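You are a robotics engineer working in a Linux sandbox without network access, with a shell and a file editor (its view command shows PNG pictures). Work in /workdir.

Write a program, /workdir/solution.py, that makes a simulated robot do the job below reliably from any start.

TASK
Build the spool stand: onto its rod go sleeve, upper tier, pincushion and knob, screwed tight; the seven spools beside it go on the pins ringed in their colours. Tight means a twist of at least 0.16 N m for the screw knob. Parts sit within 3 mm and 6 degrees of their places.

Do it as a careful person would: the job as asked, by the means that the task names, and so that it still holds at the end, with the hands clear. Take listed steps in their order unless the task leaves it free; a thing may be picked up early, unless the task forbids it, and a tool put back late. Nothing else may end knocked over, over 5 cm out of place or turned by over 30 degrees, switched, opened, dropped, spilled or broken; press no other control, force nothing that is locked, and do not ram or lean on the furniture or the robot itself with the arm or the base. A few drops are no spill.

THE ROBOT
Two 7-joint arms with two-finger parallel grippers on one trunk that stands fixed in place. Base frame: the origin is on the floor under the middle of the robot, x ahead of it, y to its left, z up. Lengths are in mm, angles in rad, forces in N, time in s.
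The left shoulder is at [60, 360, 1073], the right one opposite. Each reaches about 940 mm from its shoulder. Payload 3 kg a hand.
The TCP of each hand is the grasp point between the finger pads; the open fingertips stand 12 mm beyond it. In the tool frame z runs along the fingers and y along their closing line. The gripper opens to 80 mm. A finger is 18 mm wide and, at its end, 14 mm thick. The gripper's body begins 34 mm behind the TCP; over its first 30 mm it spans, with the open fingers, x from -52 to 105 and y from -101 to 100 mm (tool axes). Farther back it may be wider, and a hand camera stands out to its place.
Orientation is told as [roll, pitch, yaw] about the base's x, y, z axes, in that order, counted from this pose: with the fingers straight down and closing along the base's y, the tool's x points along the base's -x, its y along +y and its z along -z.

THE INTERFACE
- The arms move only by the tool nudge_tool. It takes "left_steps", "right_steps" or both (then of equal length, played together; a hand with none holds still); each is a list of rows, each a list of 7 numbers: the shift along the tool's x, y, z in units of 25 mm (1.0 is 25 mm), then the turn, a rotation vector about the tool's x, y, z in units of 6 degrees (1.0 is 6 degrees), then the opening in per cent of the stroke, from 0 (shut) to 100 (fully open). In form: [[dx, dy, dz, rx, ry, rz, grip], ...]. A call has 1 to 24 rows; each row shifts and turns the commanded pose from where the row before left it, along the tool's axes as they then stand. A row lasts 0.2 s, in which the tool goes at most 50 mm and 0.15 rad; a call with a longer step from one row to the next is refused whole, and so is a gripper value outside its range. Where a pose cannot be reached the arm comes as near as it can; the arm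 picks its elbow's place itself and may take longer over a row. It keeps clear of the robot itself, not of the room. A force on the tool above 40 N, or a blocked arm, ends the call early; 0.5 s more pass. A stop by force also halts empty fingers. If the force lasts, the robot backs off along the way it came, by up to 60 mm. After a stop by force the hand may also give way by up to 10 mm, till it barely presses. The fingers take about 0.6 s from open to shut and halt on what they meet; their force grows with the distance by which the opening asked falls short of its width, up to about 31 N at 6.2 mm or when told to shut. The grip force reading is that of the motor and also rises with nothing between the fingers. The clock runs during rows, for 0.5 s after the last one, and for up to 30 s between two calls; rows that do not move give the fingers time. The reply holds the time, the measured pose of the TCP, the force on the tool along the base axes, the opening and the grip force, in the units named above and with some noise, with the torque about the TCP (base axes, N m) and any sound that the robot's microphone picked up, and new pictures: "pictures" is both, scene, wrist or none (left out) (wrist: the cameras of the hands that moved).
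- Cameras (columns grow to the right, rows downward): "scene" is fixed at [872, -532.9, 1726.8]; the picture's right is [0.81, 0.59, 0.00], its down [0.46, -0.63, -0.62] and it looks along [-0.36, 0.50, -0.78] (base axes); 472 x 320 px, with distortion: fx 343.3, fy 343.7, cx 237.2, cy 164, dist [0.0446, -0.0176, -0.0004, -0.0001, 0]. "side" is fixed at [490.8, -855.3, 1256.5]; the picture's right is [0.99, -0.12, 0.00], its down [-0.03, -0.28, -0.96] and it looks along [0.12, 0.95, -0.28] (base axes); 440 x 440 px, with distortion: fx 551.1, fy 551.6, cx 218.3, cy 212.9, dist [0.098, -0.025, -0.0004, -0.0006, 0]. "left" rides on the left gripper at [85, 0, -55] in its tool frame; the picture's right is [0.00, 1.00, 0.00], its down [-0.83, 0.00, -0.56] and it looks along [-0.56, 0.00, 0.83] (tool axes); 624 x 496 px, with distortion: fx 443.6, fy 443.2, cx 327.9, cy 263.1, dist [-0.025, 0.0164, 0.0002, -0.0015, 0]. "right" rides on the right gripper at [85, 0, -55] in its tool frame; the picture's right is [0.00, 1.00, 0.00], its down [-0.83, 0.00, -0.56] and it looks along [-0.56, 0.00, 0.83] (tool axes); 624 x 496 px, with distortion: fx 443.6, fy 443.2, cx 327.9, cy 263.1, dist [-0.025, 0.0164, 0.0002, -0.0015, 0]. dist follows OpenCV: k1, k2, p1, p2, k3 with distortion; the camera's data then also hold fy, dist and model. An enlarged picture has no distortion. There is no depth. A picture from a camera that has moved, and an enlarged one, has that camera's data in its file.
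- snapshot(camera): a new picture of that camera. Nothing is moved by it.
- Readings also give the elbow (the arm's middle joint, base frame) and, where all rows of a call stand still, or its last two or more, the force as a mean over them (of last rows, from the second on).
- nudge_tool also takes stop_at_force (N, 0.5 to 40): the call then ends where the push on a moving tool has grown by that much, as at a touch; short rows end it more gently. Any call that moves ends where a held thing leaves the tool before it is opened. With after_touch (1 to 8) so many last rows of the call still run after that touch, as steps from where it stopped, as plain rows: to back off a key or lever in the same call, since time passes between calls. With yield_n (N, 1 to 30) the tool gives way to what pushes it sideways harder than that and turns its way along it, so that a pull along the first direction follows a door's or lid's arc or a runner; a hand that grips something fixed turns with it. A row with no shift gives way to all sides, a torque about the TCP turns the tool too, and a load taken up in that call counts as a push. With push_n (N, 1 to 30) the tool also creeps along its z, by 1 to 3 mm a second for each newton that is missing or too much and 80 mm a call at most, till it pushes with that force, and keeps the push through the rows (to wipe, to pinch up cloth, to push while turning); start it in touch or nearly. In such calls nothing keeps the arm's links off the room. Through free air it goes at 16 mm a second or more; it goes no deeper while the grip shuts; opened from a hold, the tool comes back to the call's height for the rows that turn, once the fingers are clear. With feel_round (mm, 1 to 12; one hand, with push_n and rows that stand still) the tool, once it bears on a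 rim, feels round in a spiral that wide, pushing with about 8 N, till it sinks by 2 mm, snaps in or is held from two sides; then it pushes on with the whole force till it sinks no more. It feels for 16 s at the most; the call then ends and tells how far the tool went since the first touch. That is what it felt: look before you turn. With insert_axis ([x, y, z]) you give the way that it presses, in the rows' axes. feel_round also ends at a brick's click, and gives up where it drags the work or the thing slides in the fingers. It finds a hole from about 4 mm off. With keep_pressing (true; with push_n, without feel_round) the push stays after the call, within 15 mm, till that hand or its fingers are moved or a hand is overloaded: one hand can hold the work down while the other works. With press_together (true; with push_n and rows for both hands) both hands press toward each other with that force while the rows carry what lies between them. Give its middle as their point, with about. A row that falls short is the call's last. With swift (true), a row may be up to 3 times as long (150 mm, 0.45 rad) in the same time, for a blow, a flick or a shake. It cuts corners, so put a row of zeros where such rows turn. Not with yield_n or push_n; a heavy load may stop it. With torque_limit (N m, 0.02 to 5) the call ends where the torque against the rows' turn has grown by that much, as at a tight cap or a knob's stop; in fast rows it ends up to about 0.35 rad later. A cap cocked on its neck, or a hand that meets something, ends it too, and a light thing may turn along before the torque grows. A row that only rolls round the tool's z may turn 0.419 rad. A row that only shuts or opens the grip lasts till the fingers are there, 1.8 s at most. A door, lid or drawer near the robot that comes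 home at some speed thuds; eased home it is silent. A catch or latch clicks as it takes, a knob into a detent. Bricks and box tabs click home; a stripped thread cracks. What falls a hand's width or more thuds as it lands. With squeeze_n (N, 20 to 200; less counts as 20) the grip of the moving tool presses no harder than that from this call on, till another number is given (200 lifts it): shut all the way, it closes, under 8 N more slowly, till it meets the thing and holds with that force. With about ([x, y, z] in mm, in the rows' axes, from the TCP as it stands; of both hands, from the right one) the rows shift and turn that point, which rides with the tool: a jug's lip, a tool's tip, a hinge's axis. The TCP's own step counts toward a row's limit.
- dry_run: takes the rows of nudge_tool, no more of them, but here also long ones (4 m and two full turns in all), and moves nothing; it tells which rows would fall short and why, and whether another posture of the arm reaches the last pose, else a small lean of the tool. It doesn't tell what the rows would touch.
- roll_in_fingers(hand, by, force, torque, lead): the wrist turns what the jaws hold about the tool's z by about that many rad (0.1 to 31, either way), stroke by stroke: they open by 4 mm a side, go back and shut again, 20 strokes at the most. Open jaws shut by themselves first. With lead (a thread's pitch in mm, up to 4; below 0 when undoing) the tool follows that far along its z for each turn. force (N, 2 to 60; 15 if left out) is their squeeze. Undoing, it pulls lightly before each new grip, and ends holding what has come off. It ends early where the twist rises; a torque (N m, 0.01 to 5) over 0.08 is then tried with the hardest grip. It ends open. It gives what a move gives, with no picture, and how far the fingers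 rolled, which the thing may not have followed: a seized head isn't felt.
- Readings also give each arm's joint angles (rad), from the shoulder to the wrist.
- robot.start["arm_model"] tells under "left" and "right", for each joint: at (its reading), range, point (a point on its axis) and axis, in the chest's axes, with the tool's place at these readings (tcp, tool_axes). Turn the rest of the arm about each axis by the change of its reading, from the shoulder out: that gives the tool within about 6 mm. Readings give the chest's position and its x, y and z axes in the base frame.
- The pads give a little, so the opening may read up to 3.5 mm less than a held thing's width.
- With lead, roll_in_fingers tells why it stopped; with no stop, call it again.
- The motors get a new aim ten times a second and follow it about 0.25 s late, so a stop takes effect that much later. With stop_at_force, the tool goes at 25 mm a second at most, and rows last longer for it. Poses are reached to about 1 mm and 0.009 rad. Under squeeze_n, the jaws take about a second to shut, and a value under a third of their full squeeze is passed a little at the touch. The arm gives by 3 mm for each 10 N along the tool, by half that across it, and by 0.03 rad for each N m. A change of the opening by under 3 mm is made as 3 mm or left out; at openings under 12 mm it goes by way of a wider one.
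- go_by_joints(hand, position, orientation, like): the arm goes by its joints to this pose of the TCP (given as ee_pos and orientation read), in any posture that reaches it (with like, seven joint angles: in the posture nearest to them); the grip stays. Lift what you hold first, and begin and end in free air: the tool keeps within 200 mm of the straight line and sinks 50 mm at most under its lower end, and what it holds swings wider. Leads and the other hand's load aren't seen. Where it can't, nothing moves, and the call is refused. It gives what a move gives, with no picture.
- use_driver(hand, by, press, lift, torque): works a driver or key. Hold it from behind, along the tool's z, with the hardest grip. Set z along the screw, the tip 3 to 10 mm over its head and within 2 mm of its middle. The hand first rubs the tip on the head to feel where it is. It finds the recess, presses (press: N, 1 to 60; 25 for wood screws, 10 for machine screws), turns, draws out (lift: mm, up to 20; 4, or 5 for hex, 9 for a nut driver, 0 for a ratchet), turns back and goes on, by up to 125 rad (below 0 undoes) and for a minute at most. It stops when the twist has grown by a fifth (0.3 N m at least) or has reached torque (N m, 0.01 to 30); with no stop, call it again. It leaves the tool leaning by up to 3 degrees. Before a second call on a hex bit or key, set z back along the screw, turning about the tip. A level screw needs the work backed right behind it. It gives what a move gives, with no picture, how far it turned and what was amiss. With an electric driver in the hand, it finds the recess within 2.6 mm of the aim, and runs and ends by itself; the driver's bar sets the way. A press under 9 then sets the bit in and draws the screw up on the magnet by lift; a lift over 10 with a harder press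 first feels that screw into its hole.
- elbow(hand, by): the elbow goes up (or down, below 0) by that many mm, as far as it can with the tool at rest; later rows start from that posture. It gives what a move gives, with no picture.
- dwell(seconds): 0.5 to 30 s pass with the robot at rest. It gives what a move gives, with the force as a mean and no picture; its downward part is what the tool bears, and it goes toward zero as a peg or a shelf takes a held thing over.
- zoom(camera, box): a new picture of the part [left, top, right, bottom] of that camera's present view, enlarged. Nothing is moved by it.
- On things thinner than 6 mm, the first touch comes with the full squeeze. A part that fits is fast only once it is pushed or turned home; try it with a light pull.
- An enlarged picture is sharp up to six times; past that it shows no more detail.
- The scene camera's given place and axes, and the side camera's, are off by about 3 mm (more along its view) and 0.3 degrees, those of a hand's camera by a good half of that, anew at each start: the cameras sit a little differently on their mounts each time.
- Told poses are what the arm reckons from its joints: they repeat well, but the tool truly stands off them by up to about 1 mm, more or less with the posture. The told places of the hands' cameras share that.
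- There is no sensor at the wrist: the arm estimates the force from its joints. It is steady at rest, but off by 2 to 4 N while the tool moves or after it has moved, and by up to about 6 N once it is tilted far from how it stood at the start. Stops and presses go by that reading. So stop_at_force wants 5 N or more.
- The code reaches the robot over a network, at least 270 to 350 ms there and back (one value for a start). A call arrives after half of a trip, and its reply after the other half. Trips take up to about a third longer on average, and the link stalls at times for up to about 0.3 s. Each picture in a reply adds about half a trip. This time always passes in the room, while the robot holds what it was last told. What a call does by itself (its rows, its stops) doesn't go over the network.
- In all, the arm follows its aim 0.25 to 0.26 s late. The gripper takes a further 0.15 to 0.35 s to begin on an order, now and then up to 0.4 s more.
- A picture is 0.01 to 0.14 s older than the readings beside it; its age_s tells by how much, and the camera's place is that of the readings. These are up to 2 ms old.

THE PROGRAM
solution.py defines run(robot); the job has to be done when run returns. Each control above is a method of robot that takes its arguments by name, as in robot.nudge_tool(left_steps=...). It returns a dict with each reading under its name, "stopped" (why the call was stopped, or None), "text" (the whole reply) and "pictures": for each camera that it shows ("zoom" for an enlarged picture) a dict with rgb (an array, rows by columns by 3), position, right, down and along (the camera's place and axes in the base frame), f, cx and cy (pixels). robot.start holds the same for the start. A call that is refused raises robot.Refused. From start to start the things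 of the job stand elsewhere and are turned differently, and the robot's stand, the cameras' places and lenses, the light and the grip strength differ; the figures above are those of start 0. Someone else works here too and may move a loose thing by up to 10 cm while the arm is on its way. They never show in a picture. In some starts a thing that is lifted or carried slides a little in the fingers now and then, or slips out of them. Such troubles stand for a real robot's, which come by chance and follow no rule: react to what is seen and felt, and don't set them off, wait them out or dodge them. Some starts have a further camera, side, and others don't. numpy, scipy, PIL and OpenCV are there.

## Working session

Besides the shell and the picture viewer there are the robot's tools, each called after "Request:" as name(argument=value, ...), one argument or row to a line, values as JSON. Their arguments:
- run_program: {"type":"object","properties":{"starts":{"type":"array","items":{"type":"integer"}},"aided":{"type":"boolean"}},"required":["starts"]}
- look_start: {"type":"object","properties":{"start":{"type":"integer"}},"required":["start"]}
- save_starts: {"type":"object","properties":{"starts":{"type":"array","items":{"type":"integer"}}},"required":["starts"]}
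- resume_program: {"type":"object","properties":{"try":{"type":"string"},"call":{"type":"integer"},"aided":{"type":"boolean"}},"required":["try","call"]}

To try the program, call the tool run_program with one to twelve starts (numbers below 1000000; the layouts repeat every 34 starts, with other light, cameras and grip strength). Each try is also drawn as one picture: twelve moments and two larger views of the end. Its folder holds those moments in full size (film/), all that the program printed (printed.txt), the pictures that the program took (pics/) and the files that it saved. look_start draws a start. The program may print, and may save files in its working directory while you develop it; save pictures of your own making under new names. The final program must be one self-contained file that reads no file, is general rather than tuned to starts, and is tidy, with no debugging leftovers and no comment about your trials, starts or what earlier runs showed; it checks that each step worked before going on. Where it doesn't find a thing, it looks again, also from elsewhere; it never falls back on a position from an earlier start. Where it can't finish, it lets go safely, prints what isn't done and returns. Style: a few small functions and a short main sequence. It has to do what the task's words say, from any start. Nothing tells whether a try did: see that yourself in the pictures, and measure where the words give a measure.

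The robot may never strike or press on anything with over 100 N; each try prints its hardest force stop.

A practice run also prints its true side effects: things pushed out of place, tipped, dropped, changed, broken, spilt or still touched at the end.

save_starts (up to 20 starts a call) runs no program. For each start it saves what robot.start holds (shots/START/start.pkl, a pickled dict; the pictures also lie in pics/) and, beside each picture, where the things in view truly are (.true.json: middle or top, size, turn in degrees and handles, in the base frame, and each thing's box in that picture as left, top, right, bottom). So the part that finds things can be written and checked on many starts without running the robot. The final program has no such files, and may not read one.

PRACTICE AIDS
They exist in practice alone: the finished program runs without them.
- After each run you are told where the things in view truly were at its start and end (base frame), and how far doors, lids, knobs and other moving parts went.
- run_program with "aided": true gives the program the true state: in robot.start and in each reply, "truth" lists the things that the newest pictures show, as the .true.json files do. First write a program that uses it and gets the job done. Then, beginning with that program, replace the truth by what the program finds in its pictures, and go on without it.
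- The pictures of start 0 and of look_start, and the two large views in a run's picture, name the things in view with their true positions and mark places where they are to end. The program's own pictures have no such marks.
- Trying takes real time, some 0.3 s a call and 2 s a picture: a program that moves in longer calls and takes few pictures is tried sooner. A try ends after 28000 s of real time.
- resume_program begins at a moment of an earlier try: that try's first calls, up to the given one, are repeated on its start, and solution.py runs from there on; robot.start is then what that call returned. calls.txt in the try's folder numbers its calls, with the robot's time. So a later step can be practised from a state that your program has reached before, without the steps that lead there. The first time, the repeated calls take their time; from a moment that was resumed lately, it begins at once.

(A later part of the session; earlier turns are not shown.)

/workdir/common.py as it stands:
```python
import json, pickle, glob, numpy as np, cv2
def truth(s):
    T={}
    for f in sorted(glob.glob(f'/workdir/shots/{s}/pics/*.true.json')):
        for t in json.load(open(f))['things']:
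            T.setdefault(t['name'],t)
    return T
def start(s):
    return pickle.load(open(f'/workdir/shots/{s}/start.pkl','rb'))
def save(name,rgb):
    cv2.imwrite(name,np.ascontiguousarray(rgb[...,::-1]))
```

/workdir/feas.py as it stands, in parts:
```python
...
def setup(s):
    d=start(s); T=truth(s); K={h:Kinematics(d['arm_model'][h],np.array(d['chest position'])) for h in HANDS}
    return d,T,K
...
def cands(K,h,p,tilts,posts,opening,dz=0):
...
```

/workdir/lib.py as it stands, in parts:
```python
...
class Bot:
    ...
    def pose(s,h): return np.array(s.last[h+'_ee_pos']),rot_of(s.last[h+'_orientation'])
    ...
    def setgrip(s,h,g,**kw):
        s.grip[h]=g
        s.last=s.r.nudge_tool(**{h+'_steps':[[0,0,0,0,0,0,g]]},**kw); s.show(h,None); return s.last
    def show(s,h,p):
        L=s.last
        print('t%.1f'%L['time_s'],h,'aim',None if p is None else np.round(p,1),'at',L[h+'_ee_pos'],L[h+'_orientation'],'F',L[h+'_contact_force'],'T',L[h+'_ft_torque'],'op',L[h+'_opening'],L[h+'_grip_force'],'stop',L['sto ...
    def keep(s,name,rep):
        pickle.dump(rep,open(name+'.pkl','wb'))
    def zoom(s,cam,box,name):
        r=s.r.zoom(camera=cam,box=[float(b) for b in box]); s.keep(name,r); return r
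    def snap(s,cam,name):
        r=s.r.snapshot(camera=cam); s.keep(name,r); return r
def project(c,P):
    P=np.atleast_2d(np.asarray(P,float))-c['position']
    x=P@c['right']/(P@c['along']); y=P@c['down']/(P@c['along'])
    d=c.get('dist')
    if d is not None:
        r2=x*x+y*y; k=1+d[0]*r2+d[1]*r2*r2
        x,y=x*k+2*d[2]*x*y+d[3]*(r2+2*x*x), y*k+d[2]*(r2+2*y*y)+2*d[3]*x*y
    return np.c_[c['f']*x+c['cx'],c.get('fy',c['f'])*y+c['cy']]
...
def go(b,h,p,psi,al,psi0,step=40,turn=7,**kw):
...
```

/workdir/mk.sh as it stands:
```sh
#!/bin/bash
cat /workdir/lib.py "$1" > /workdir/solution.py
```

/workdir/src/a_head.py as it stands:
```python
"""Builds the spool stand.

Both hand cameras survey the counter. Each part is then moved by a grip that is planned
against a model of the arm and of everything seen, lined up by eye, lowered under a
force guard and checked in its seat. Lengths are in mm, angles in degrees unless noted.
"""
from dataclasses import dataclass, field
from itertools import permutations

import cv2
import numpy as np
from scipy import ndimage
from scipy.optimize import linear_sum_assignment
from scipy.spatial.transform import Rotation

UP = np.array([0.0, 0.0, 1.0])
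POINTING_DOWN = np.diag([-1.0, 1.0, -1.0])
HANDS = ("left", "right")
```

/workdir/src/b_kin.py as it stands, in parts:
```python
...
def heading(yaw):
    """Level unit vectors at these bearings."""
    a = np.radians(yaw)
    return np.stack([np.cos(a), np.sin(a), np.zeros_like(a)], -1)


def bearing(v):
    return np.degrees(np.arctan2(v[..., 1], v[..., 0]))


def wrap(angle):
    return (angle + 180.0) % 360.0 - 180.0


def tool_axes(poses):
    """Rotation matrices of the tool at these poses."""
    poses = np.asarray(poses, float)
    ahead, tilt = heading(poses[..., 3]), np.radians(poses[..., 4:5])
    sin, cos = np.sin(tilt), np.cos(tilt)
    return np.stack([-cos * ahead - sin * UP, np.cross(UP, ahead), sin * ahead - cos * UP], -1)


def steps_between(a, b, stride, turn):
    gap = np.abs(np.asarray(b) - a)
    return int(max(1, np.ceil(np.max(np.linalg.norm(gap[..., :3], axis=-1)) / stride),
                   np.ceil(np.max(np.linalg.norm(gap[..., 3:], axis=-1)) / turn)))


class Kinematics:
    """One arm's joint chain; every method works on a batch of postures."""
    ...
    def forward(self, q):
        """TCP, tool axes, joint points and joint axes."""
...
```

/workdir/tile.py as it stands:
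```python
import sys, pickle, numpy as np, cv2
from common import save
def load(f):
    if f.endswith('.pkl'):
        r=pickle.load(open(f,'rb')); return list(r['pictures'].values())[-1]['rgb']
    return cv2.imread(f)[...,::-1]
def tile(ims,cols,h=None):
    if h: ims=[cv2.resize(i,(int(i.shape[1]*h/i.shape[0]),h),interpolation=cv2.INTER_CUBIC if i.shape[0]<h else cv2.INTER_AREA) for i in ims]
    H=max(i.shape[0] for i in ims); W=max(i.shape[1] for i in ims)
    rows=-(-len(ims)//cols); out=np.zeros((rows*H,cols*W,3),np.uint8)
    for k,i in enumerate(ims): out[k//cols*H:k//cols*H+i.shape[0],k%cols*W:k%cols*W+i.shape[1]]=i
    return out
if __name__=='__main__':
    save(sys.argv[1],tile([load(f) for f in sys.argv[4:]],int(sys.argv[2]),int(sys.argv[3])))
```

Request:
run_program(
  starts=[0],
  aided=true,
)

```text
start 0: the program crashed; ended at 120 s after 51 calls; force stops 2, the hardest at 53 N; side effects: ss base is still touched; picture: runs/007_start0/film.png
truly, at the start (base frame, mm): spool stand base middle [690.0, 30.0, 996.0], turned -90.0 degrees; brass sleeve middle [565.0, -236.0, 937.0], turned -67.0 degrees; upper tier middle [697.0, -151.0, 940.0], turned -145.0 degrees; pincushion middle [658.0, -355.0, 921.0], turned -8.0 degrees; red cotton spool middle [597.0, 172.0, 932.0], turned -151.0 degrees; blue cotton spool middle [727.0, 160.0, 932.0], turned -106.0 degrees; yellow cotton spool middle [671.0, 282.0, 932.0], turned -108.0 degrees; white cotton spool middle [878.0, -5.0, 932.0], turned 139.0 degrees; green cotton spool middle [773.0, 238.0, 932.0], turned 57.0 degrees; orange cotton spool middle [579.0, 80.0, 932.0], turned -56.0 degrees; purple cotton spool middle [787.0, 141.0, 932.0], turned 72.0 degrees;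 screw knob middle [799.0, 47.0, 919.0], turned 61.0 degrees; vacuum pump knob middle [920.0, 130.0, 1103.0], slid to -0.0 (shut 0.0, open 42.0); bobbin winder crank middle [825.0, 380.0, 961.0], turned to 0.0 degrees (shut 0.0, open 360.0); vacuum treat jar lid middle [918.0, 130.0, 1035.0], turned to -0.0 degrees (shut 0.0, open 100.0); vacuum release button middle [920.0, 92.0, 1035.0], slid to -0.0 (shut 0.0, open 3.0)
truly, at the end (base frame, mm): spool stand base middle [690.0, 30.0, 996.0], turned -90.0 degrees; brass sleeve middle [691.0, 30.0, 961.0], turned -68.0 degrees; upper tier middle [690.0, 30.0, 1018.0], turned -114.0 degrees; pincushion middle [690.0, 30.0, 1059.0], turned 12.0 degrees; red cotton spool middle [597.0, 172.0, 932.0], turned -151.0 degrees; blue cotton spool middle [727.0, 160.0, 932.0], turned -106.0 degrees; yellow cotton spool middle [671.0, 282.0, 932.0], turned -108.0 degrees; white cotton spool middle [878.0, -5.0, 932.0], turned 139.0 degrees; green cotton spool middle [773.0, 238.0, 932.0], turned 57.0 degrees; orange cotton spool middle [579.0, 80.0, 932.0], turned -56.0 degrees; purple cotton spool middle [787.0, 141.0, 932.0], turned 72.0 degrees; screw knob middle [799.0, 47.0, 919.0], turned 61.0 degrees; vacuum release button middle [920.0, 92.0, 1035.0], slid to -0.0 (shut 0.0, open 3.0); vacuum treat jar lid middle [918.0, 130.0, 1035.0], turned to -0.0 degrees (shut 0.0, open 100.0); vacuum pump knob middle [920.0, 130.0, 1103.0], slid to -0.0 (shut 0.0, open 42.0); vacuum treat jar middle [927.0, 130.0, 969.0], turned -90.0 degrees
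truly, parts that move: vacuum pump knob slides from 0 (shut) to 42 (open) mm: -0 at the start, -0 to -0 on the way, -0 at the end; bobbin winder crank turns from 0 (shut) to 360 (open) degrees: 0 at the start, 0 to 0 on the way, 0 at the end; vacuum treat jar lid turns from 0 (shut) to 100 (open) degrees: -0 at the start, -0 to -0 on the way, -0 at the end; vacuum release button slides from 0 (shut) to 3 (open) mm: -0 at the start, -0 to -0 on the way, -0 at the end; tester contact slides from 0 (shut) to 22 (open) mm: -0 at the start, -0 to -0 on the way, -0 at the end
[-0.9, 0.0, -0.8] T [-0.11, -0.1, 0.08] op 67.6 0.1 stop None
t102.2 right aim [ 600. -100. 1200.] at [601.3, -99.6, 1199.8] [0.0, -0.003, 0.349] F [-1.3, -0.6, 0.4] T [0.01, -0.1, 0.16] op 67.6 0.0 stop None
t104.4 right aim None at [600.4, -100.0, 1199.6] [0.0, -0.004, 0.351] F [-0.6, -1.0, 0.9] T [0.08, -0.03, 0.23] op 55.6 0.1 stop None
t107.1 right aim [ 450 -400 1250] at [449.7, -401.3, 1250.4] [0.0, -0.003, 0.005] F [-0.4, 0.2, 0.5] T [-0.11, 0.0, 0.05] op 55.6 0.1 stop None
t110.1 left aim [ 700.  100. 1200.] at [699.3, 100.0, 1201.6] [0.002, 0.002, -0.346] F [0.4, -1.0, -0.3] T [-0.1, 0.1, -0.09] op 79.9 0.1 stop None
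t112.2 left aim [ 799.   47. 1130.] at [779.2, 57.2, 1142.6] [-0.005, -0.141, 0.21] F [-0.1, -0.2, -1.2] T [-0.03, -0.07, -0.09] op 79.9 0.1 stop None
t113.9 left aim None at [778.7, 57.4, 1143.1] [-0.004, -0.14, 0.208] F [-0.8, -0.1, -1.4] T [-0.06, -0.07, -0.22] op 44.0 0.0 stop None
t115.8 left aim [ 799.   47. 1000.] at [790.9, 51.1, 1048.7] [0.0, -0.157, 0.306] F [0.2, -0.2, 2.4] T [0.07, 0.21, -0.15] op 44.0 0.0 stop stopped in row 4 (left hand): the force on the tool passed its limit at 53 N (the readings are from after the stop); the commanded pose is now the measured one
t117.6 left aim [799.  47. 926.] at [787.2, 48.5, 1041.4] [-0.026, -0.061, 0.304] F [0.8, -0.4, -1.2] T [0.06, 0.07, -0.11] op 44.0 0.0 stop stopped in row 5 (left hand): the force on the tool passed its limit at 53 N (the readings are from after the stop); the commanded pose is now the measured one
t119.8 left aim None at [789.7, 49.6, 1041.4] [-0.018, -0.082, 0.307] F [-0.5, -1.3, 1.4] T [-0.06, 0.03, -0.08] op 0.0 24.0 stop None
    TRUTH [799.0, 47.0, 919.0] 0 61.0 [910.0, 929.0]
Traceback (most recent call last):
  File "solution.py", line 119, in run
    g([799,47,1130],20,10); b.setgrip(h,55); g([799,47,1000],20,10); g([799,47,926],20,10,step=10); tr(b.setgrip(h,0,pictures='wrist'),'knob')
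                                                                                                    ~~^^^^^^^^^^^^^^^^^^^^^^^^^^^^^^^^^^^^^^^^
  File "solution.py", line 87, in tr
    if name in t['name']: print('    TRUTH',t['centre'],t['tilt'],t['yaw'],t['foot_top_z'])
                                                        ~^^^^^^^^
KeyError: 'tilt'
```

```bash
cd /workdir; d=runs/007_start0; sed -n 2,75p $d/printed.txt | sed -e 's/ T \[[^]]*\]//' -e 's/right aim//' -e 's/stop None//' | cut -c1-330 | head -62; sed -n 40,46p $d/calls.txt; python3 tile.py v/a.png 3 400 $d/sleeve_hover.pkl $d/tier_hover.pkl $d/pincushion_hover.pkl
```

```text
t8.8  [ 500. -236. 1200.] at [500.1, -235.3, 1200.5] [0.0, 0.003, 2.965] F [-0.9, -0.1, 1.2] op 79.9 0.1 
t12.4  [ 565. -236. 1106.] at [564.5, -235.8, 1105.6] [-0.005, 1.22, -3.14] F [0.4, 0.1, 2.4] op 79.9 0.1 
t14.2  None at [565.0, -235.8, 1105.4] [0.0, 1.219, -3.136] F [0.4, 0.4, 1.9] op 28.4 0.1 
t16.3  [ 565. -236.  966.] at [565.0, -235.5, 965.8] [0.0, 1.22, 3.138] F [0.7, -1.0, 0.4] op 28.4 0.1 
t17.5  [ 565. -236.  956.] at [565.1, -236.3, 956.3] [-0.002, 1.221, 3.138] F [2.0, -1.4, 0.3] op 28.4 0.2 
t19.0  None at [565.2, -236.3, 956.4] [-0.002, 1.222, 3.136] F [2.2, -1.4, 0.5] op 14.8 30.8 
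    TRUTH [565.0, -236.0, 937.0] 1 -68.0 [910.0, 964.0]
t21.5  [ 565. -236. 1143.] at [565.2, -236.7, 1142.5] [0.0, 1.22, -3.137] F [1.6, 0.8, -0.4] op 14.8 30.9 
t23.9  [ 690.   30. 1143.] at [689.2, 29.9, 1143.5] [0.008, 1.225, -3.134] F [1.6, 4.0, -1.2] op 14.8 31.0 
    TRUTH [689.0, 30.0, 1124.0] 1 -68.0 [1097.0, 1151.0]
t25.7  [ 690.   30. 1131.] at [690.4, 30.1, 1130.7] [-0.009, 1.22, 3.134] F [1.6, 2.7, -0.4] op 14.8 30.8 
t26.8  [ 690.   30. 1131.] at [690.3, 30.0, 1131.0] [-0.009, 1.22, 3.134] F [1.4, 2.6, -0.3] op 14.8 30.6 
    TRUTH [690.0, 30.0, 1112.0] 1 -68.0 [1085.0, 1139.0]
t34.2  [690.  30. 975.] at [690.8, 30.0, 980.5] [0.014, 1.225, -3.128] F [3.0, 1.3, 2.5] op 14.8 31.0 stop stopped in row 20 (right hand): the force on the tool changed by as much as was asked; the commanded pose now lies on the row's line, as far along as the tool got
     ["stopped in row 20 (right hand): the force on the tool changed by as much as was asked; the commanded pose now lies on the row's line, as far along as the tool got"]
    TRUTH [691.0, 30.0, 961.0] 0 -68.0 [934.0, 988.0]
t36.0  None at [690.7, 30.0, 980.5] [0.014, 1.225, -3.128] F [2.9, 1.5, 2.2] op 27.9 0.0 
    TRUTH [691.0, 30.0, 961.0] 0 -68.0 [934.0, 988.0]
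t38.4  [ 690.7   30.  1130. ] at [691.0, 29.3, 1130.1] [-0.009, 1.22, 3.133] F [1.1, 0.3, 0.2] op 27.9 0.2 
t41.4  [ 600. -100. 1200.] at [599.5, -99.2, 1199.9] [-0.002, 0.0, -3.138] F [0.1, -0.9, 0.0] op 27.9 0.0 
t48.4  [ 600. -100. 1200.] at [599.9, -99.8, 1199.8] [-0.003, 0.003, -0.009] F [0.6, -0.1, -0.7] op 27.9 0.0 
t50.6  [ 697. -151. 1113.] at [697.2, -149.8, 1113.2] [0.0, -0.616, 0.007] F [1.9, 1.1, 0.1] op 27.9 0.1 
t51.8  None at [697.7, -150.2, 1113.2] [0.0, -0.616, 0.007] F [1.7, 1.2, 0.2] op 35.8 0.0 
t53.9  [ 697. -151.  973.] at [696.9, -150.7, 973.3] [-0.002, -0.616, -0.002] F [0.9, -0.1, -0.3] op 35.8 0.0 
t55.4  [ 697. -151.  963.] at [696.7, -151.3, 963.2] [0.0, -0.602, -0.003] F [0.2, 0.3, 0.7] op 35.8 0.1 
t56.8  None at [696.5, -151.1, 962.7] [0.0, -0.602, 0.002] F [-0.5, 0.5, 0.3] op 21.0 30.9 
    TRUTH [697.0, -151.0, 940.0] 0 -145.0 [910.0, 970.0]
t59.2  [ 697. -151. 1150.] at [696.3, -151.1, 1150.5] [0.0, -0.609, 0.0] F [1.5, 0.0, -2.0] op 21.0 31.0 
t61.1  [ 690.   30. 1150.] at [690.6, 29.5, 1149.6] [-0.005, -0.614, 0.523] F [0.1, 1.4, -0.5] op 21.0 30.6 
    TRUTH [692.0, 30.0, 1127.0] 1 -115.0 [1096.0, 1158.0]
t62.9  [ 690.   30. 1138.] at [689.6, 30.5, 1137.8] [0.002, -0.613, 0.525] F [1.0, 0.3, -0.8] op 21.0 30.9 
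t64.0  [ 690.   30. 1138.] at [690.4, 29.5, 1138.4] [0.002, -0.613, 0.525] F [0.8, 0.5, -0.9] op 21.0 31.0 
    TRUTH [691.0, 30.0, 1116.0] 1 -115.0 [1085.0, 1146.0]
t69.3  [ 690.   30. 1036.] at [689.5, 30.0, 1040.9] [0.0, -0.604, 0.518] F [-0.5, 1.5, 1.5] op 20.9 31.3 stop stopped in row 13 (right hand): the force on the tool changed by as much as was asked; the commanded pose now lies on the row's line, as far along as the tool got
     ["stopped in row 13 (right hand): the force on the tool changed by as much as was asked; the commanded pose now lies on the row's line, as far along as the tool got"]
    TRUTH [690.0, 30.0, 1018.0] 0 -114.0 [988.0, 1048.0]
t71.1  None at [689.6, 30.0, 1040.9] [0.0, -0.604, 0.518] F [-0.5, 1.4, 1.4] op 35.8 0.1 
    TRUTH [690.0, 30.0, 1018.0] 0 -114.0 [988.0, 1048.0]
t73.4  [ 689.6   30.  1130. ] at [689.5, 29.6, 1130.0] [0.002, -0.615, 0.529] F [1.1, -1.0, 1.0] op 35.8 0.0 
t77.0  [ 658. -355. 1076.] at [657.1, -353.5, 1077.1] [-0.004, 0.004, 0.002] F [-0.5, -0.9, -2.2] op 35.8 0.1 
t79.2  None at [657.1, -355.1, 1076.8] [-0.004, 0.004, 0.002] F [-0.2, -0.6, -1.2] op 67.9 0.0 
t81.4  [ 658. -355.  936.] at [658.6, -354.5, 936.0] [0.002, -0.004, 0.0] F [1.1, -0.9, 0.5] op 67.9 0.0 
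t82.9  [ 658. -355.  926.] at [657.6, -355.3, 926.2] [0.002, -0.002, -0.007] F [1.3, -0.5, 0.6] op 67.9 0.2 
t84.8  None at [657.7, -355.2, 926.3] [0.004, -0.004, -0.007] F [1.4, -0.6, 0.6] op 46.6 30.7 
    TRUTH [658.0, -355.0, 921.0] 0 -8.0 [910.0, 932.0]
t87.3  [ 658. -355. 1113.] at [659.2, -354.5, 1113.1] [-0.007, 0.005, 0.004] F [1.9, 1.1, -0.2] op 46.6 30.9 
t90.1  [ 690.   30. 1113.] at [689.8, 30.0, 1114.4] [0.002, -0.003, 0.349] F [0.6, -1.3, 0.4] op 46.6 31.4 
    TRUTH [690.0, 30.0, 1109.0] 0 12.0 [1098.0, 1120.0]
t92.0  [ 690.   30. 1101.] at [690.5, 30.1, 1100.6] [0.002, -0.002, 0.348] F [0.0, -1.0, 0.1] op 46.6 30.8 
t93.1  [ 690.   30. 1101.] at [690.5, 30.2, 1100.3] [0.002, -0.002, 0.348] F [0.0, -0.9, 0.1] op 46.6 30.4 
    TRUTH [691.0, 30.0, 1095.0] 0 12.0 [1084.0, 1106.0]
t96.0  [ 690.   30. 1059.] at [689.6, 29.7, 1064.4] [0.0, 0.005, 0.347] F [0.0, 0.5, 2.5] op 46.6 31.0 stop stopped in row 6 (right hand): the force on the tool changed by as much as was asked; the commanded pose now lies on the row's line, as far along as the tool got
     ["stopped in row 6 (right hand): the force on the tool changed by as much as was asked; the commanded pose now lies on the row's line, as far along as the tool got"]
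    TRUTH [690.0, 29.0, 1059.0] 0 12.0 [1048.0, 1070.0]
t97.8  None at [689.5, 29.8, 1064.5] [-0.002, 0.005, 0.347] F [-0.1, 0.4, 1.6] op 67.6 0.1 
    TRUTH [690.0, 29.0, 1059.0] 0 12.0 [1048.0, 1070.0]
t99.6  [ 689.5   29.8 1130. ] at [688.8, 29.8, 1129.6] [0.0, 0.005, 0.349] F [-0.9, 0.0, -0.8] op 67.6 0.1 
t102.2  [ 600. -100. 1200.] at [601.3, -99.6, 1199.8] [0.0, -0.003, 0.349] F [-1.3, -0.6, 0.4] op 67.6 0.0 
t104.4  None at [600.4, -100.0, 1199.6] [0.0, -0.004, 0.351] F [-0.6, -1.0, 0.9] op 55.6 0.1 
t107.1  [ 450 -400 1250] at [449.7, -401.3, 1250.4] [0.0, -0.003, 0.005] F [-0.4, 0.2, 0.5] op 55.6 0.1 
t110.1 left aim [ 700.  100. 1200.] at [699.3, 100.0, 1201.6] [0.002, 0.002, -0.346] F [0.4, -1.0, -0.3] op 79.9 0.1 
t112.2 left aim [ 799.   47. 1130.] at [779.2, 57.2, 1142.6] [-0.005, -0.141, 0.21] F [-0.1, -0.2, -1.2] op 79.9 0.1 
40 96.0 s nudge_tool
41 97.8 s nudge_tool
42 99.6 s nudge_tool
43 102.2 s nudge_tool
44 104.4 s nudge_tool
45 107.1 s nudge_tool
46 110.1 s nudge_tool
```

View /workdir/runs/007_start0/film.png

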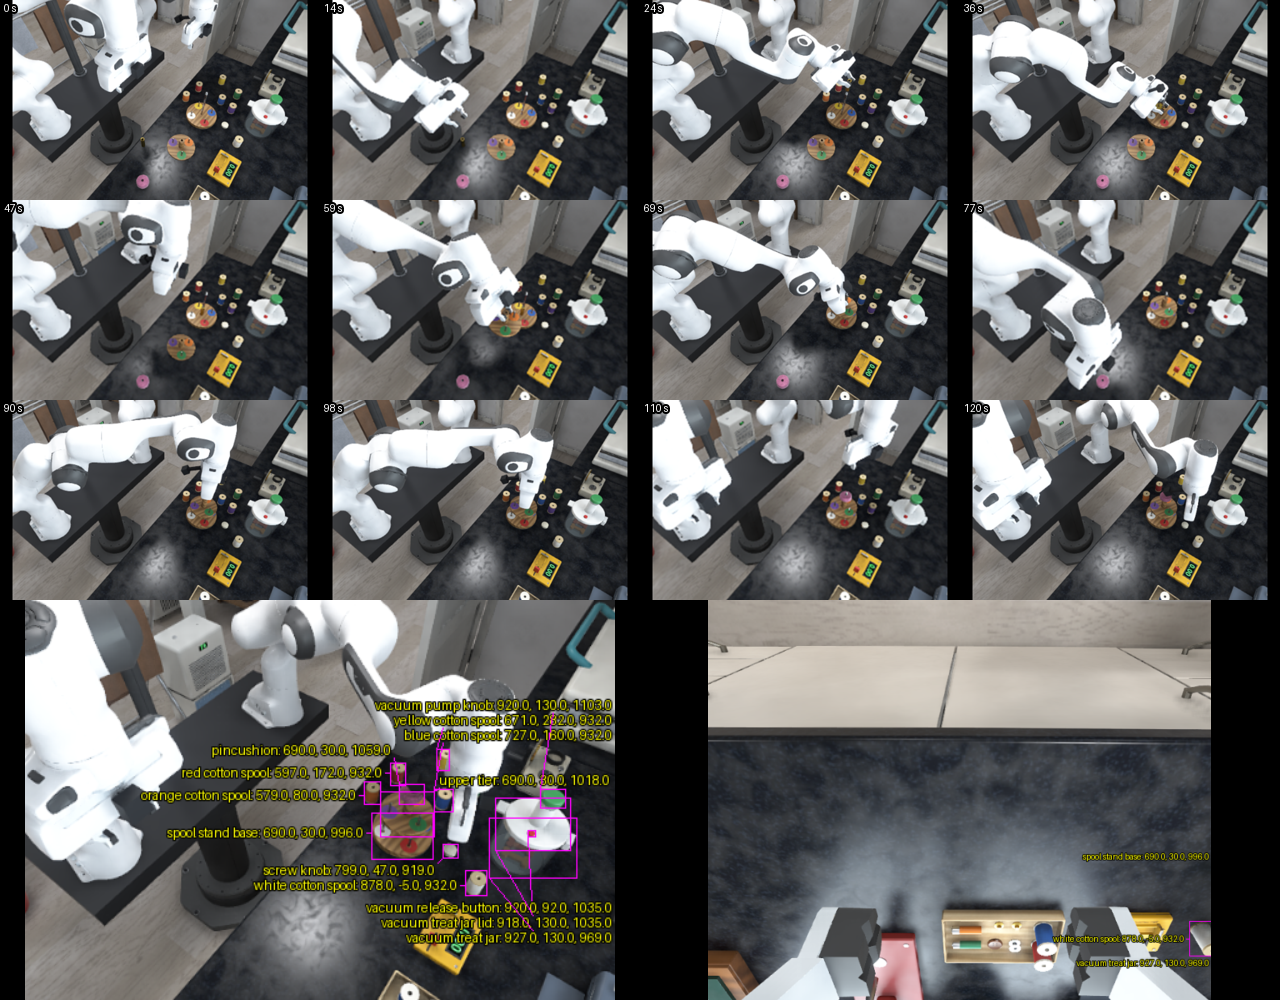

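```bash
cd /workdir
python3 - <<'EOF'
from feas import *
np.set_printoptions(precision=2,suppress=True,linewidth=200)
d,T,K=setup(0)
others=[[*t['centre'][:2],t['size'][0]/2,t['foot_top_z'][1]] for n,t in T.items() if 'cotton' in n]
posts=others+[[690,30,5000,910],[690,30,68,934],[690,30,58,1028],[690,30,24,1070],[690,30,4,1082],[920,130,80,1037],[920,130,22,1115]]
for h in HANDS:
    P,c,e=cands(K,h,np.array([799,47,924.]),[0,10,20,-20,-35,-50],posts,40,180)
    print(h,np.c_[P[:,3:],c,e][(c>1)&(e>0)].T)
EOF
```

```text
left []
right []
```

```bash
cd /workdir; python3 - <<'EOF'
from feas import *
np.set_printoptions(precision=2,suppress=True,linewidth=220)
d,T,K=setup(0)
others=[[*t['centre'][:2],t['size'][0]/2,t['foot_top_z'][1]] for n,t in T.items() if 'cotton' in n]
for label,st in (('full',[[690,30,58,1028],[690,30,24,1070]]),('bare',[])):
  for oth in (others,[]):
    posts=oth+st+[[690,30,5000,910],[690,30,68,934],[690,30,4,1082],[920,130,80,1037],[920,130,22,1115]]
    for h in HANDS:
        P,c,e=cands(K,h,np.array([799,47,925.]),[0,10,20,-20,-35,-50],posts,40,100)
        print(label,len(oth),h,len(P),[(int(p[3]),int(p[4]),round(float(a),1)) for p,a,b in zip(P,c,e) if a>1 and b>0])
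EOF
```

```text
full 7 left 0 []
full 7 right 0 []
full 0 left 0 []
full 0 right 0 []
bare 7 left 6 []
bare 7 right 6 []
bare 0 left 6 []
bare 0 right 6 []
```

```bash
cd /workdir; python3 - <<'EOF'
from common import *
seen={}
for s in range(40):
    for n,t in truth(s).items():
        if 'cotton' not in n and n not in seen and 'size' in t: seen[n]=1; print(s,n,t['centre'],t['size'],t['foot_top_z'],t['yaw'])
print(sorted({(tuple(truth(s)['vacuum pump knob']['centre'][:2]) if 'vacuum pump knob' in truth(s) else None) or (0,0) for s in range(34)}))
EOF
cat > e1.py <<'EOF'
def run(robot):
    b=Bot(robot); h='right'; st={'psi':0}
    def tr(r,name):
        for t in r.get('truth',[]):
            if name in t['name']: print('    TRUTH',t['centre'],t['tilt'],t['yaw'],t['foot_top_z'])
    def g(p,psi,al,**kw):
        r=go(b,h,np.array(p,float),psi,al,st['psi'],**kw); st['psi']=psi; return r
    def extra(r): print('    ',[l for l in r['text'].split('\n') if not l.startswith(('left_','right_','chest','time','right joints'))])
    g([631,-313,1000],0,0); b.setgrip(h,55); b.snap(h,'knob_pre'); g([631,-313,925],0,0,step=15); tr(b.setgrip(h,0,pictures='wrist'),'screw')
    g([631,-313,1115],0,0); r=g([643,-47,1115],25,0,pictures='wrist'); b.keep('knob_hover',r); tr(r,'screw')
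    g([643,-47,1101],25,0,step=5); tr(g([643,-47,1101],25,0,pictures='wrist'),'screw')
    r=g([643,-47,1085],25,0,step=3,stop_at_force=5,pictures='wrist'); extra(r); tr(r,'screw')
    side=robot.start['pictures']['side']; u=np.clip(project(side,[643,-47,1085])[0],35,405)
    b.zoom('side',[u[0]-35,u[1]-35,u[0]+35,u[1]+35],'kz')
    for i in range(4):
        b.last=r=robot.roll_in_fingers(hand=h,by=20,force=20,torque=0.22,lead=1.25); b.show(h,None); extra(r)
        r=b.snap(h,'k%d'%i); tr(r,'screw'); tr(r,'base')
        b.zoom('side',[u[0]-35,u[1]-35,u[0]+35,u[1]+35],'kz%d'%i)
    g([643,-47,1150],25,0)
EOF
./mk.sh e1.py
```

```text
0 spool stand base [690.0, 30.0, 996.0] [136.0, 136.0, 172.0] [910.0, 1082.0] -90.0
0 brass sleeve [565.0, -236.0, 937.0] [16.0, 15.0, 54.0] [910.0, 964.0] -67.0
0 upper tier [697.0, -151.0, 940.0] [116.0, 116.0, 60.0] [910.0, 970.0] -145.0
0 pincushion [658.0, -355.0, 921.0] [47.0, 47.0, 22.0] [910.0, 932.0] -8.0
0 screw knob [799.0, 47.0, 919.0] [30.0, 30.0, 19.0] [910.0, 929.0] 61.0
4 thread reel [870.0, -280.0, 936.0] [32.0, 30.0, 45.0] [914.0, 959.0] -90.0
4 press stud [865.0, -325.0, 918.0] [17.0, 17.0, 8.0] [914.0, 922.0] -90.0
4 cell tester [880.0, -130.0, 926.0] [120.0, 90.0, 32.0] [910.0, 942.0] -90.0
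21 vacuum treat jar [634.0, 677.0, 969.0] [120.0, 130.0, 118.0] [910.0, 1028.0] -45.0
[(0, 0), (629.0, 672.0), (920.0, -70.0), (920.0, -20.0), (920.0, 30.0), (920.0, 130.0), (970.0, -20.0)]
```

Request:
run_program(
  starts=[8],
  aided=true,
)

```text
start 8: the program ran to its end; ended at 255 s after 24 calls; force stops 0; side effects: ss knob is still touched; picture: runs/008_start8/film.png
truly, at the start (base frame, mm): spool stand base middle [643.0, -47.0, 996.0], turned -88.0 degrees; brass sleeve middle [723.0, -341.0, 937.0], turned 121.0 degrees; upper tier middle [745.0, -223.0, 940.0], turned -102.0 degrees; pincushion middle [590.0, -167.0, 921.0], turned -97.0 degrees; red cotton spool middle [605.0, 105.0, 932.0], turned -82.0 degrees; blue cotton spool middle [665.0, 58.0, 932.0], turned 177.0 degrees; yellow cotton spool middle [651.0, 185.0, 932.0], turned 158.0 degrees; white cotton spool middle [800.0, 143.0, 932.0], turned -7.0 degrees; green cotton spool middle [717.0, 250.0, 932.0], turned -8.0 degrees; orange cotton spool middle [595.0, 55.0, 932.0], turned 180.0 degrees; purple cotton spool middle [717.0, 76.0, 932.0], turned 175.0 degrees; screw knob middle [631.0, -313.0, 919.0], turned 84.0 degrees; bobbin winder crank middle [825.0, 280.0, 961.0], turned to 0.0 degrees (shut 0.0, open 360.0); winder bobbin cup middle [895.0, 245.0, 958.0], turned to 0.0 degrees (shut 0.0, open 360.0); vacuum pump knob middle [920.0, 30.0, 1103.0], slid to -0.0 (shut 0.0, open 42.0); vacuum treat jar lid middle [918.0, 30.0, 1035.0], turned to -0.0 degrees (shut 0.0, open 100.0)
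truly, at the end (base frame, mm): spool stand base middle [640.0, -49.0, 1055.0], turned 2.0 degrees; brass sleeve middle [723.0, -341.0, 937.0], turned 121.0 degrees; upper tier middle [745.0, -223.0, 940.0], turned -102.0 degrees; pincushion middle [590.0, -167.0, 921.0], turned -97.0 degrees; red cotton spool middle [605.0, 105.0, 932.0], turned -82.0 degrees; blue cotton spool middle [665.0, 58.0, 932.0], turned 177.0 degrees; yellow cotton spool middle [651.0, 185.0, 932.0], turned 158.0 degrees; white cotton spool middle [800.0, 143.0, 932.0], turned -7.0 degrees; green cotton spool middle [717.0, 250.0, 932.0], turned -8.0 degrees; orange cotton spool middle [595.0, 55.0, 932.0], turned 180.0 degrees; purple cotton spool middle [717.0, 76.0, 932.0], turned 175.0 degrees; screw knob middle [640.0, -47.0, 1139.0], turned -160.0 degrees; vacuum pump knob middle [920.0, 30.0, 1103.0], slid to -0.0 (shut 0.0, open 42.0); bobbin winder crank middle [825.0, 280.0, 961.0], turned to 0.0 degrees (shut 0.0, open 360.0); vacuum release button middle [920.0, -8.0, 1035.0], slid to -0.0 (shut 0.0, open 3.0); vacuum treat jar lid middle [918.0, 30.0, 1035.0], turned to -0.0 degrees (shut 0.0, open 100.0)
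truly, parts that move: bobbin winder crank turns from 0 (shut) to 360 (open) degrees: 0 at the start, 0 to 0 on the way, 0 at the end; winder bobbin cup turns from 0 (shut) to 360 (open) degrees: 0 at the start, 0 to 0 on the way, 0 at the end; vacuum pump knob slides from 0 (shut) to 42 (open) mm: -0 at the start, -0 to -0 on the way, -0 at the end; vacuum treat jar lid turns from 0 (shut) to 100 (open) degrees: -0 at the start, -0 to -0 on the way, -0 at the end; tester contact slides from 0 (shut) to 22 (open) mm: -0 at the start, -0 to -0 on the way, -0 at the end; vacuum release button slides from 0 (shut) to 3 (open) mm: -0 at the start, -0 to -0 on the way, -0 at the end
 op 29.2 26.0 stop None
    TRUTH [642.0, -47.0, 1108.0] 0 110.0 [1099.0, 1118.0]
t14.0 right aim [ 643.  -47. 1101.] at [643.0, -47.0, 1101.0] [0.002, 0.0, 0.434] F [0.1, 0.2, 1.8] T [0.1, 0.06, 0.03] op 29.3 25.9 stop None
t15.0 right aim [ 643.  -47. 1101.] at [643.0, -47.0, 1101.3] [0.002, 0.0, 0.434] F [0.0, 0.2, 1.8] T [0.11, 0.05, 0.03] op 29.3 25.7 stop None
    TRUTH [643.0, -47.0, 1096.0] 0 109.0 [1086.0, 1105.0]
t16.9 right aim [ 643.  -47. 1085.] at [643.5, -46.9, 1093.7] [0.0, 0.0, 0.434] F [1.1, 1.2, 1.3] T [-0.02, 0.01, 0.08] op 29.2 25.8 stop stopped in row 4 (right hand): the force on the tool changed by as much as was asked; the commanded pose now lies on the row's line, as far along as the tool got
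     ["stopped in row 4 (right hand): the force on the tool changed by as much as was asked; the commanded pose now lies on the row's line, as far along as the tool got"]
    TRUTH [643.0, -47.0, 1088.0] 0 109.0 [1078.0, 1097.0]
t82.3 right aim None at [643.4, -46.9, 1090.3] [-0.009, 0.007, -1.311] F [0.0, 0.2, -0.2] T [0.03, 0.09, 0.05] op 45.4 0.0 stop None
     ['fingers rolled: 17.453', 'strokes: 7']
    TRUTH [643.0, -47.0, 1084.0] 0 -172.0 [1075.0, 1094.0]
    TRUTH [643.0, -47.0, 996.0] 0 -87.0 [910.0, 1082.0]
t147.9 right aim None at [643.7, -47.3, 1087.0] [-0.005, 0.009, -1.316] F [-0.2, 0.2, 0.1] T [0.06, -0.12, 0.12] op 45.2 0.1 stop None
     ['fingers rolled: 15.708', 'strokes: 6']
    TRUTH [643.0, -47.0, 1081.0] 0 5.0 [1072.0, 1091.0]
    TRUTH [643.0, -47.0, 996.0] 0 -88.0 [910.0, 1082.0]
t221.5 right aim None at [645.2, -49.3, 1081.4] [0.0, -0.002, 1.613] F [-0.8, 0.0, 1.1] T [0.19, -0.1, -0.13] op 45.0 0.0 stop the twist at the wrist rose to the torque asked for
     ['fingers rolled: 12.636', 'strokes: 7', 'stopped: the twist at the wrist rose to the torque asked for']
    TRUTH [645.0, -48.0, 1080.0] 0 48.0 [1071.0, 1090.0]
    TRUTH [645.0, -48.0, 996.0] 0 -149.0 [910.0, 1082.0]
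t251.3 right aim None at [647.1, -50.1, 1079.9] [0.002, -0.007, 1.471] F [0.6, -0.3, 0.5] T [0.17, 0.09, -0.1] op 45.0 0.0 stop the twist at the wrist rose to the torque asked for
     ['fingers rolled: 2.985', 'strokes: 4', 'stopped: the twist at the wrist rose to the torque asked for']
    TRUTH [647.0, -51.0, 1080.0] 0 -111.0 [1071.0, 1090.0]
    TRUTH [647.0, -51.0, 996.0] 0 52.0 [910.0, 1082.0]
t254.9 right aim [ 643.  -47. 1150.] at [643.0, -46.9, 1150.0] [-0.002, 0.002, 0.44] F [0.8, -0.1, -10.5] T [0.22, 0.19, -0.11] op 29.0 26.2 stop None
```

```bash
cd /workdir
cat > src/c_arm.py <<'EOF'

# ---------------------------------------------------------------- driving the arms

class Setback(Exception):
    """A step did not work; the scene has to be looked at again."""


class Arm:
    """Moves one arm and keeps track of the pose that it has been told to hold."""

    def __init__(self, robot, hand):
        self.robot, self.hand, self.reply = robot, hand, robot.start
        self.kin = Kinematics(robot.start["arm_model"][hand], np.array(robot.start["chest position"]))
        self.rest_posture = np.array([0.0, -0.45, 0.0, 2.0, 0.0, 1.59, 0.0])
        self.rest = np.array([*self.kin.forward(self.rest_posture[None])[0][0], 0.0, 0.0])
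        self.opening, self.lens_shift, self.load = 80.0, np.zeros(3), None
        self.aim = np.zeros(5)
        self.adopt_pose()

    def read(self, name):
        return np.array(self.reply[f"{self.hand}_{name}"], float)

    def axes(self):
        return Rotation.from_euler("xyz", self.read("orientation")).as_matrix() @ POINTING_DOWN

    def adopt_pose(self, turned=0.0):
        """Takes the measured pose as the one told, after the arm has moved by itself."""
        self.aim_axes = axes = self.axes()
        yaw = self.aim[3] + turned
        yaw += wrap(bearing(axes[:, 1]) - 90 - yaw)
        tilt = np.degrees(np.arctan2(axes[:, 2] @ heading(yaw), -axes[2, 2]))
        self.aim = np.array([*self.read("ee_pos"), yaw, tilt])

    def nudge(self, rows, **options):
        grip = float(np.clip(self.opening / 0.8, 0, 100))
        steps = [[*map(float, row), grip] for row in rows]
        self.reply = self.robot.nudge_tool(**{f"{self.hand}_steps": steps}, **options)
        return self.reply["stopped"]

    def rows_to(self, poses):
        rows, place, axes = [], self.aim[:3], self.aim_axes
        for pose, next_axes in zip(poses, tool_axes(poses)):
            turn = Rotation.from_matrix(axes.T @ next_axes).as_rotvec(degrees=True)
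            rows.append([*(axes.T @ (pose[:3] - place) / 25), *(turn / 6)])
            place, axes = pose[:3], next_axes
        return rows

    def move(self, *waypoints, stride=35.0, **options):
        """Goes straight from waypoint to waypoint; returns why it was stopped, or None."""
        poses, last = [], self.aim
        for point in np.array(waypoints, float):
            if not np.allclose(point, last) or len(waypoints) == 1:
                poses += list(np.linspace(last, point, steps_between(last, point, stride, 7.0) + 1)[1:])
            last = point
        for first in range(0, len(poses), 24):
            leg, start = np.array(poses[first:first + 24]), self.aim
            stopped = self.nudge(self.rows_to(leg), **options)
            self.aim, self.aim_axes = leg[-1], tool_axes(leg[-1])
            if stopped and "row's line" in stopped:
                way = leg[-1] - start
                self.aim = start + way * ((self.read("ee_pos") - start[:3]) @ way[:3]) / (way[:3] @ way[:3])
            elif stopped or np.linalg.norm(self.read("ee_pos") - self.aim[:3]) > 6:
                self.aim = min(leg, key=lambda pose: np.linalg.norm(pose[:3] - self.read("ee_pos")))
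                self.adopt_pose()
                raise Setback(f"the {self.hand} arm was held up on its way")
            if stopped:
                return stopped
        return None

    def shift(self, by, **options):
        return self.move(self.aim + [*by, 0, 0], **options)

    def set_opening(self, opening):
        self.opening = opening
        self.nudge([np.zeros(6)])

    def take_rest_posture(self):
        self.reply = self.robot.go_by_joints(hand=self.hand, position=self.rest[:3].tolist(),
                                             orientation=[0.0, 0.0, 0.0], like=self.rest_posture.tolist())
        self.aim, self.aim_axes = self.rest.copy(), tool_axes(self.rest)

EOF
cat > e1.py <<'EOF'
import pickle
def run(robot):
    arms={h:Arm(robot,h) for h in HANDS}
    mid=bearing(sum(a.aim[:3] for a in arms.values()))
    out=[]
    for a in arms.values():
        a.move([*a.aim[:2],max(a.aim[2],1230),0,0],a.rest); a.take_rest_posture()
    for a in arms.values():
        for off,rad,tilt in [(30,500,-10),(30,640,0),(10,640,0),(10,500,-10),(-10,500,-10),(-10,640,0),(-30,640,0),(-30,500,-10)][::1 if a.hand=='left' else -1]:
            b=mid+off
            if (b>0)!=(a.hand=='left'): continue
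            p=np.array([*(heading(b)*rad)[:2],1240,b,tilt])
            a.move(p,pictures='wrist'); r=a.reply
            out.append((a.hand,{k:v for k,v in r.items() if k!='pictures'},r['pictures'][a.hand]))
        a.move(a.rest); a.take_rest_posture()
    pickle.dump((robot.start,out),open('survey.pkl','wb'))
EOF
cat src/a_head.py src/b_kin.py src/c_arm.py e1.py > solution.py
```

```text
(no output)
```

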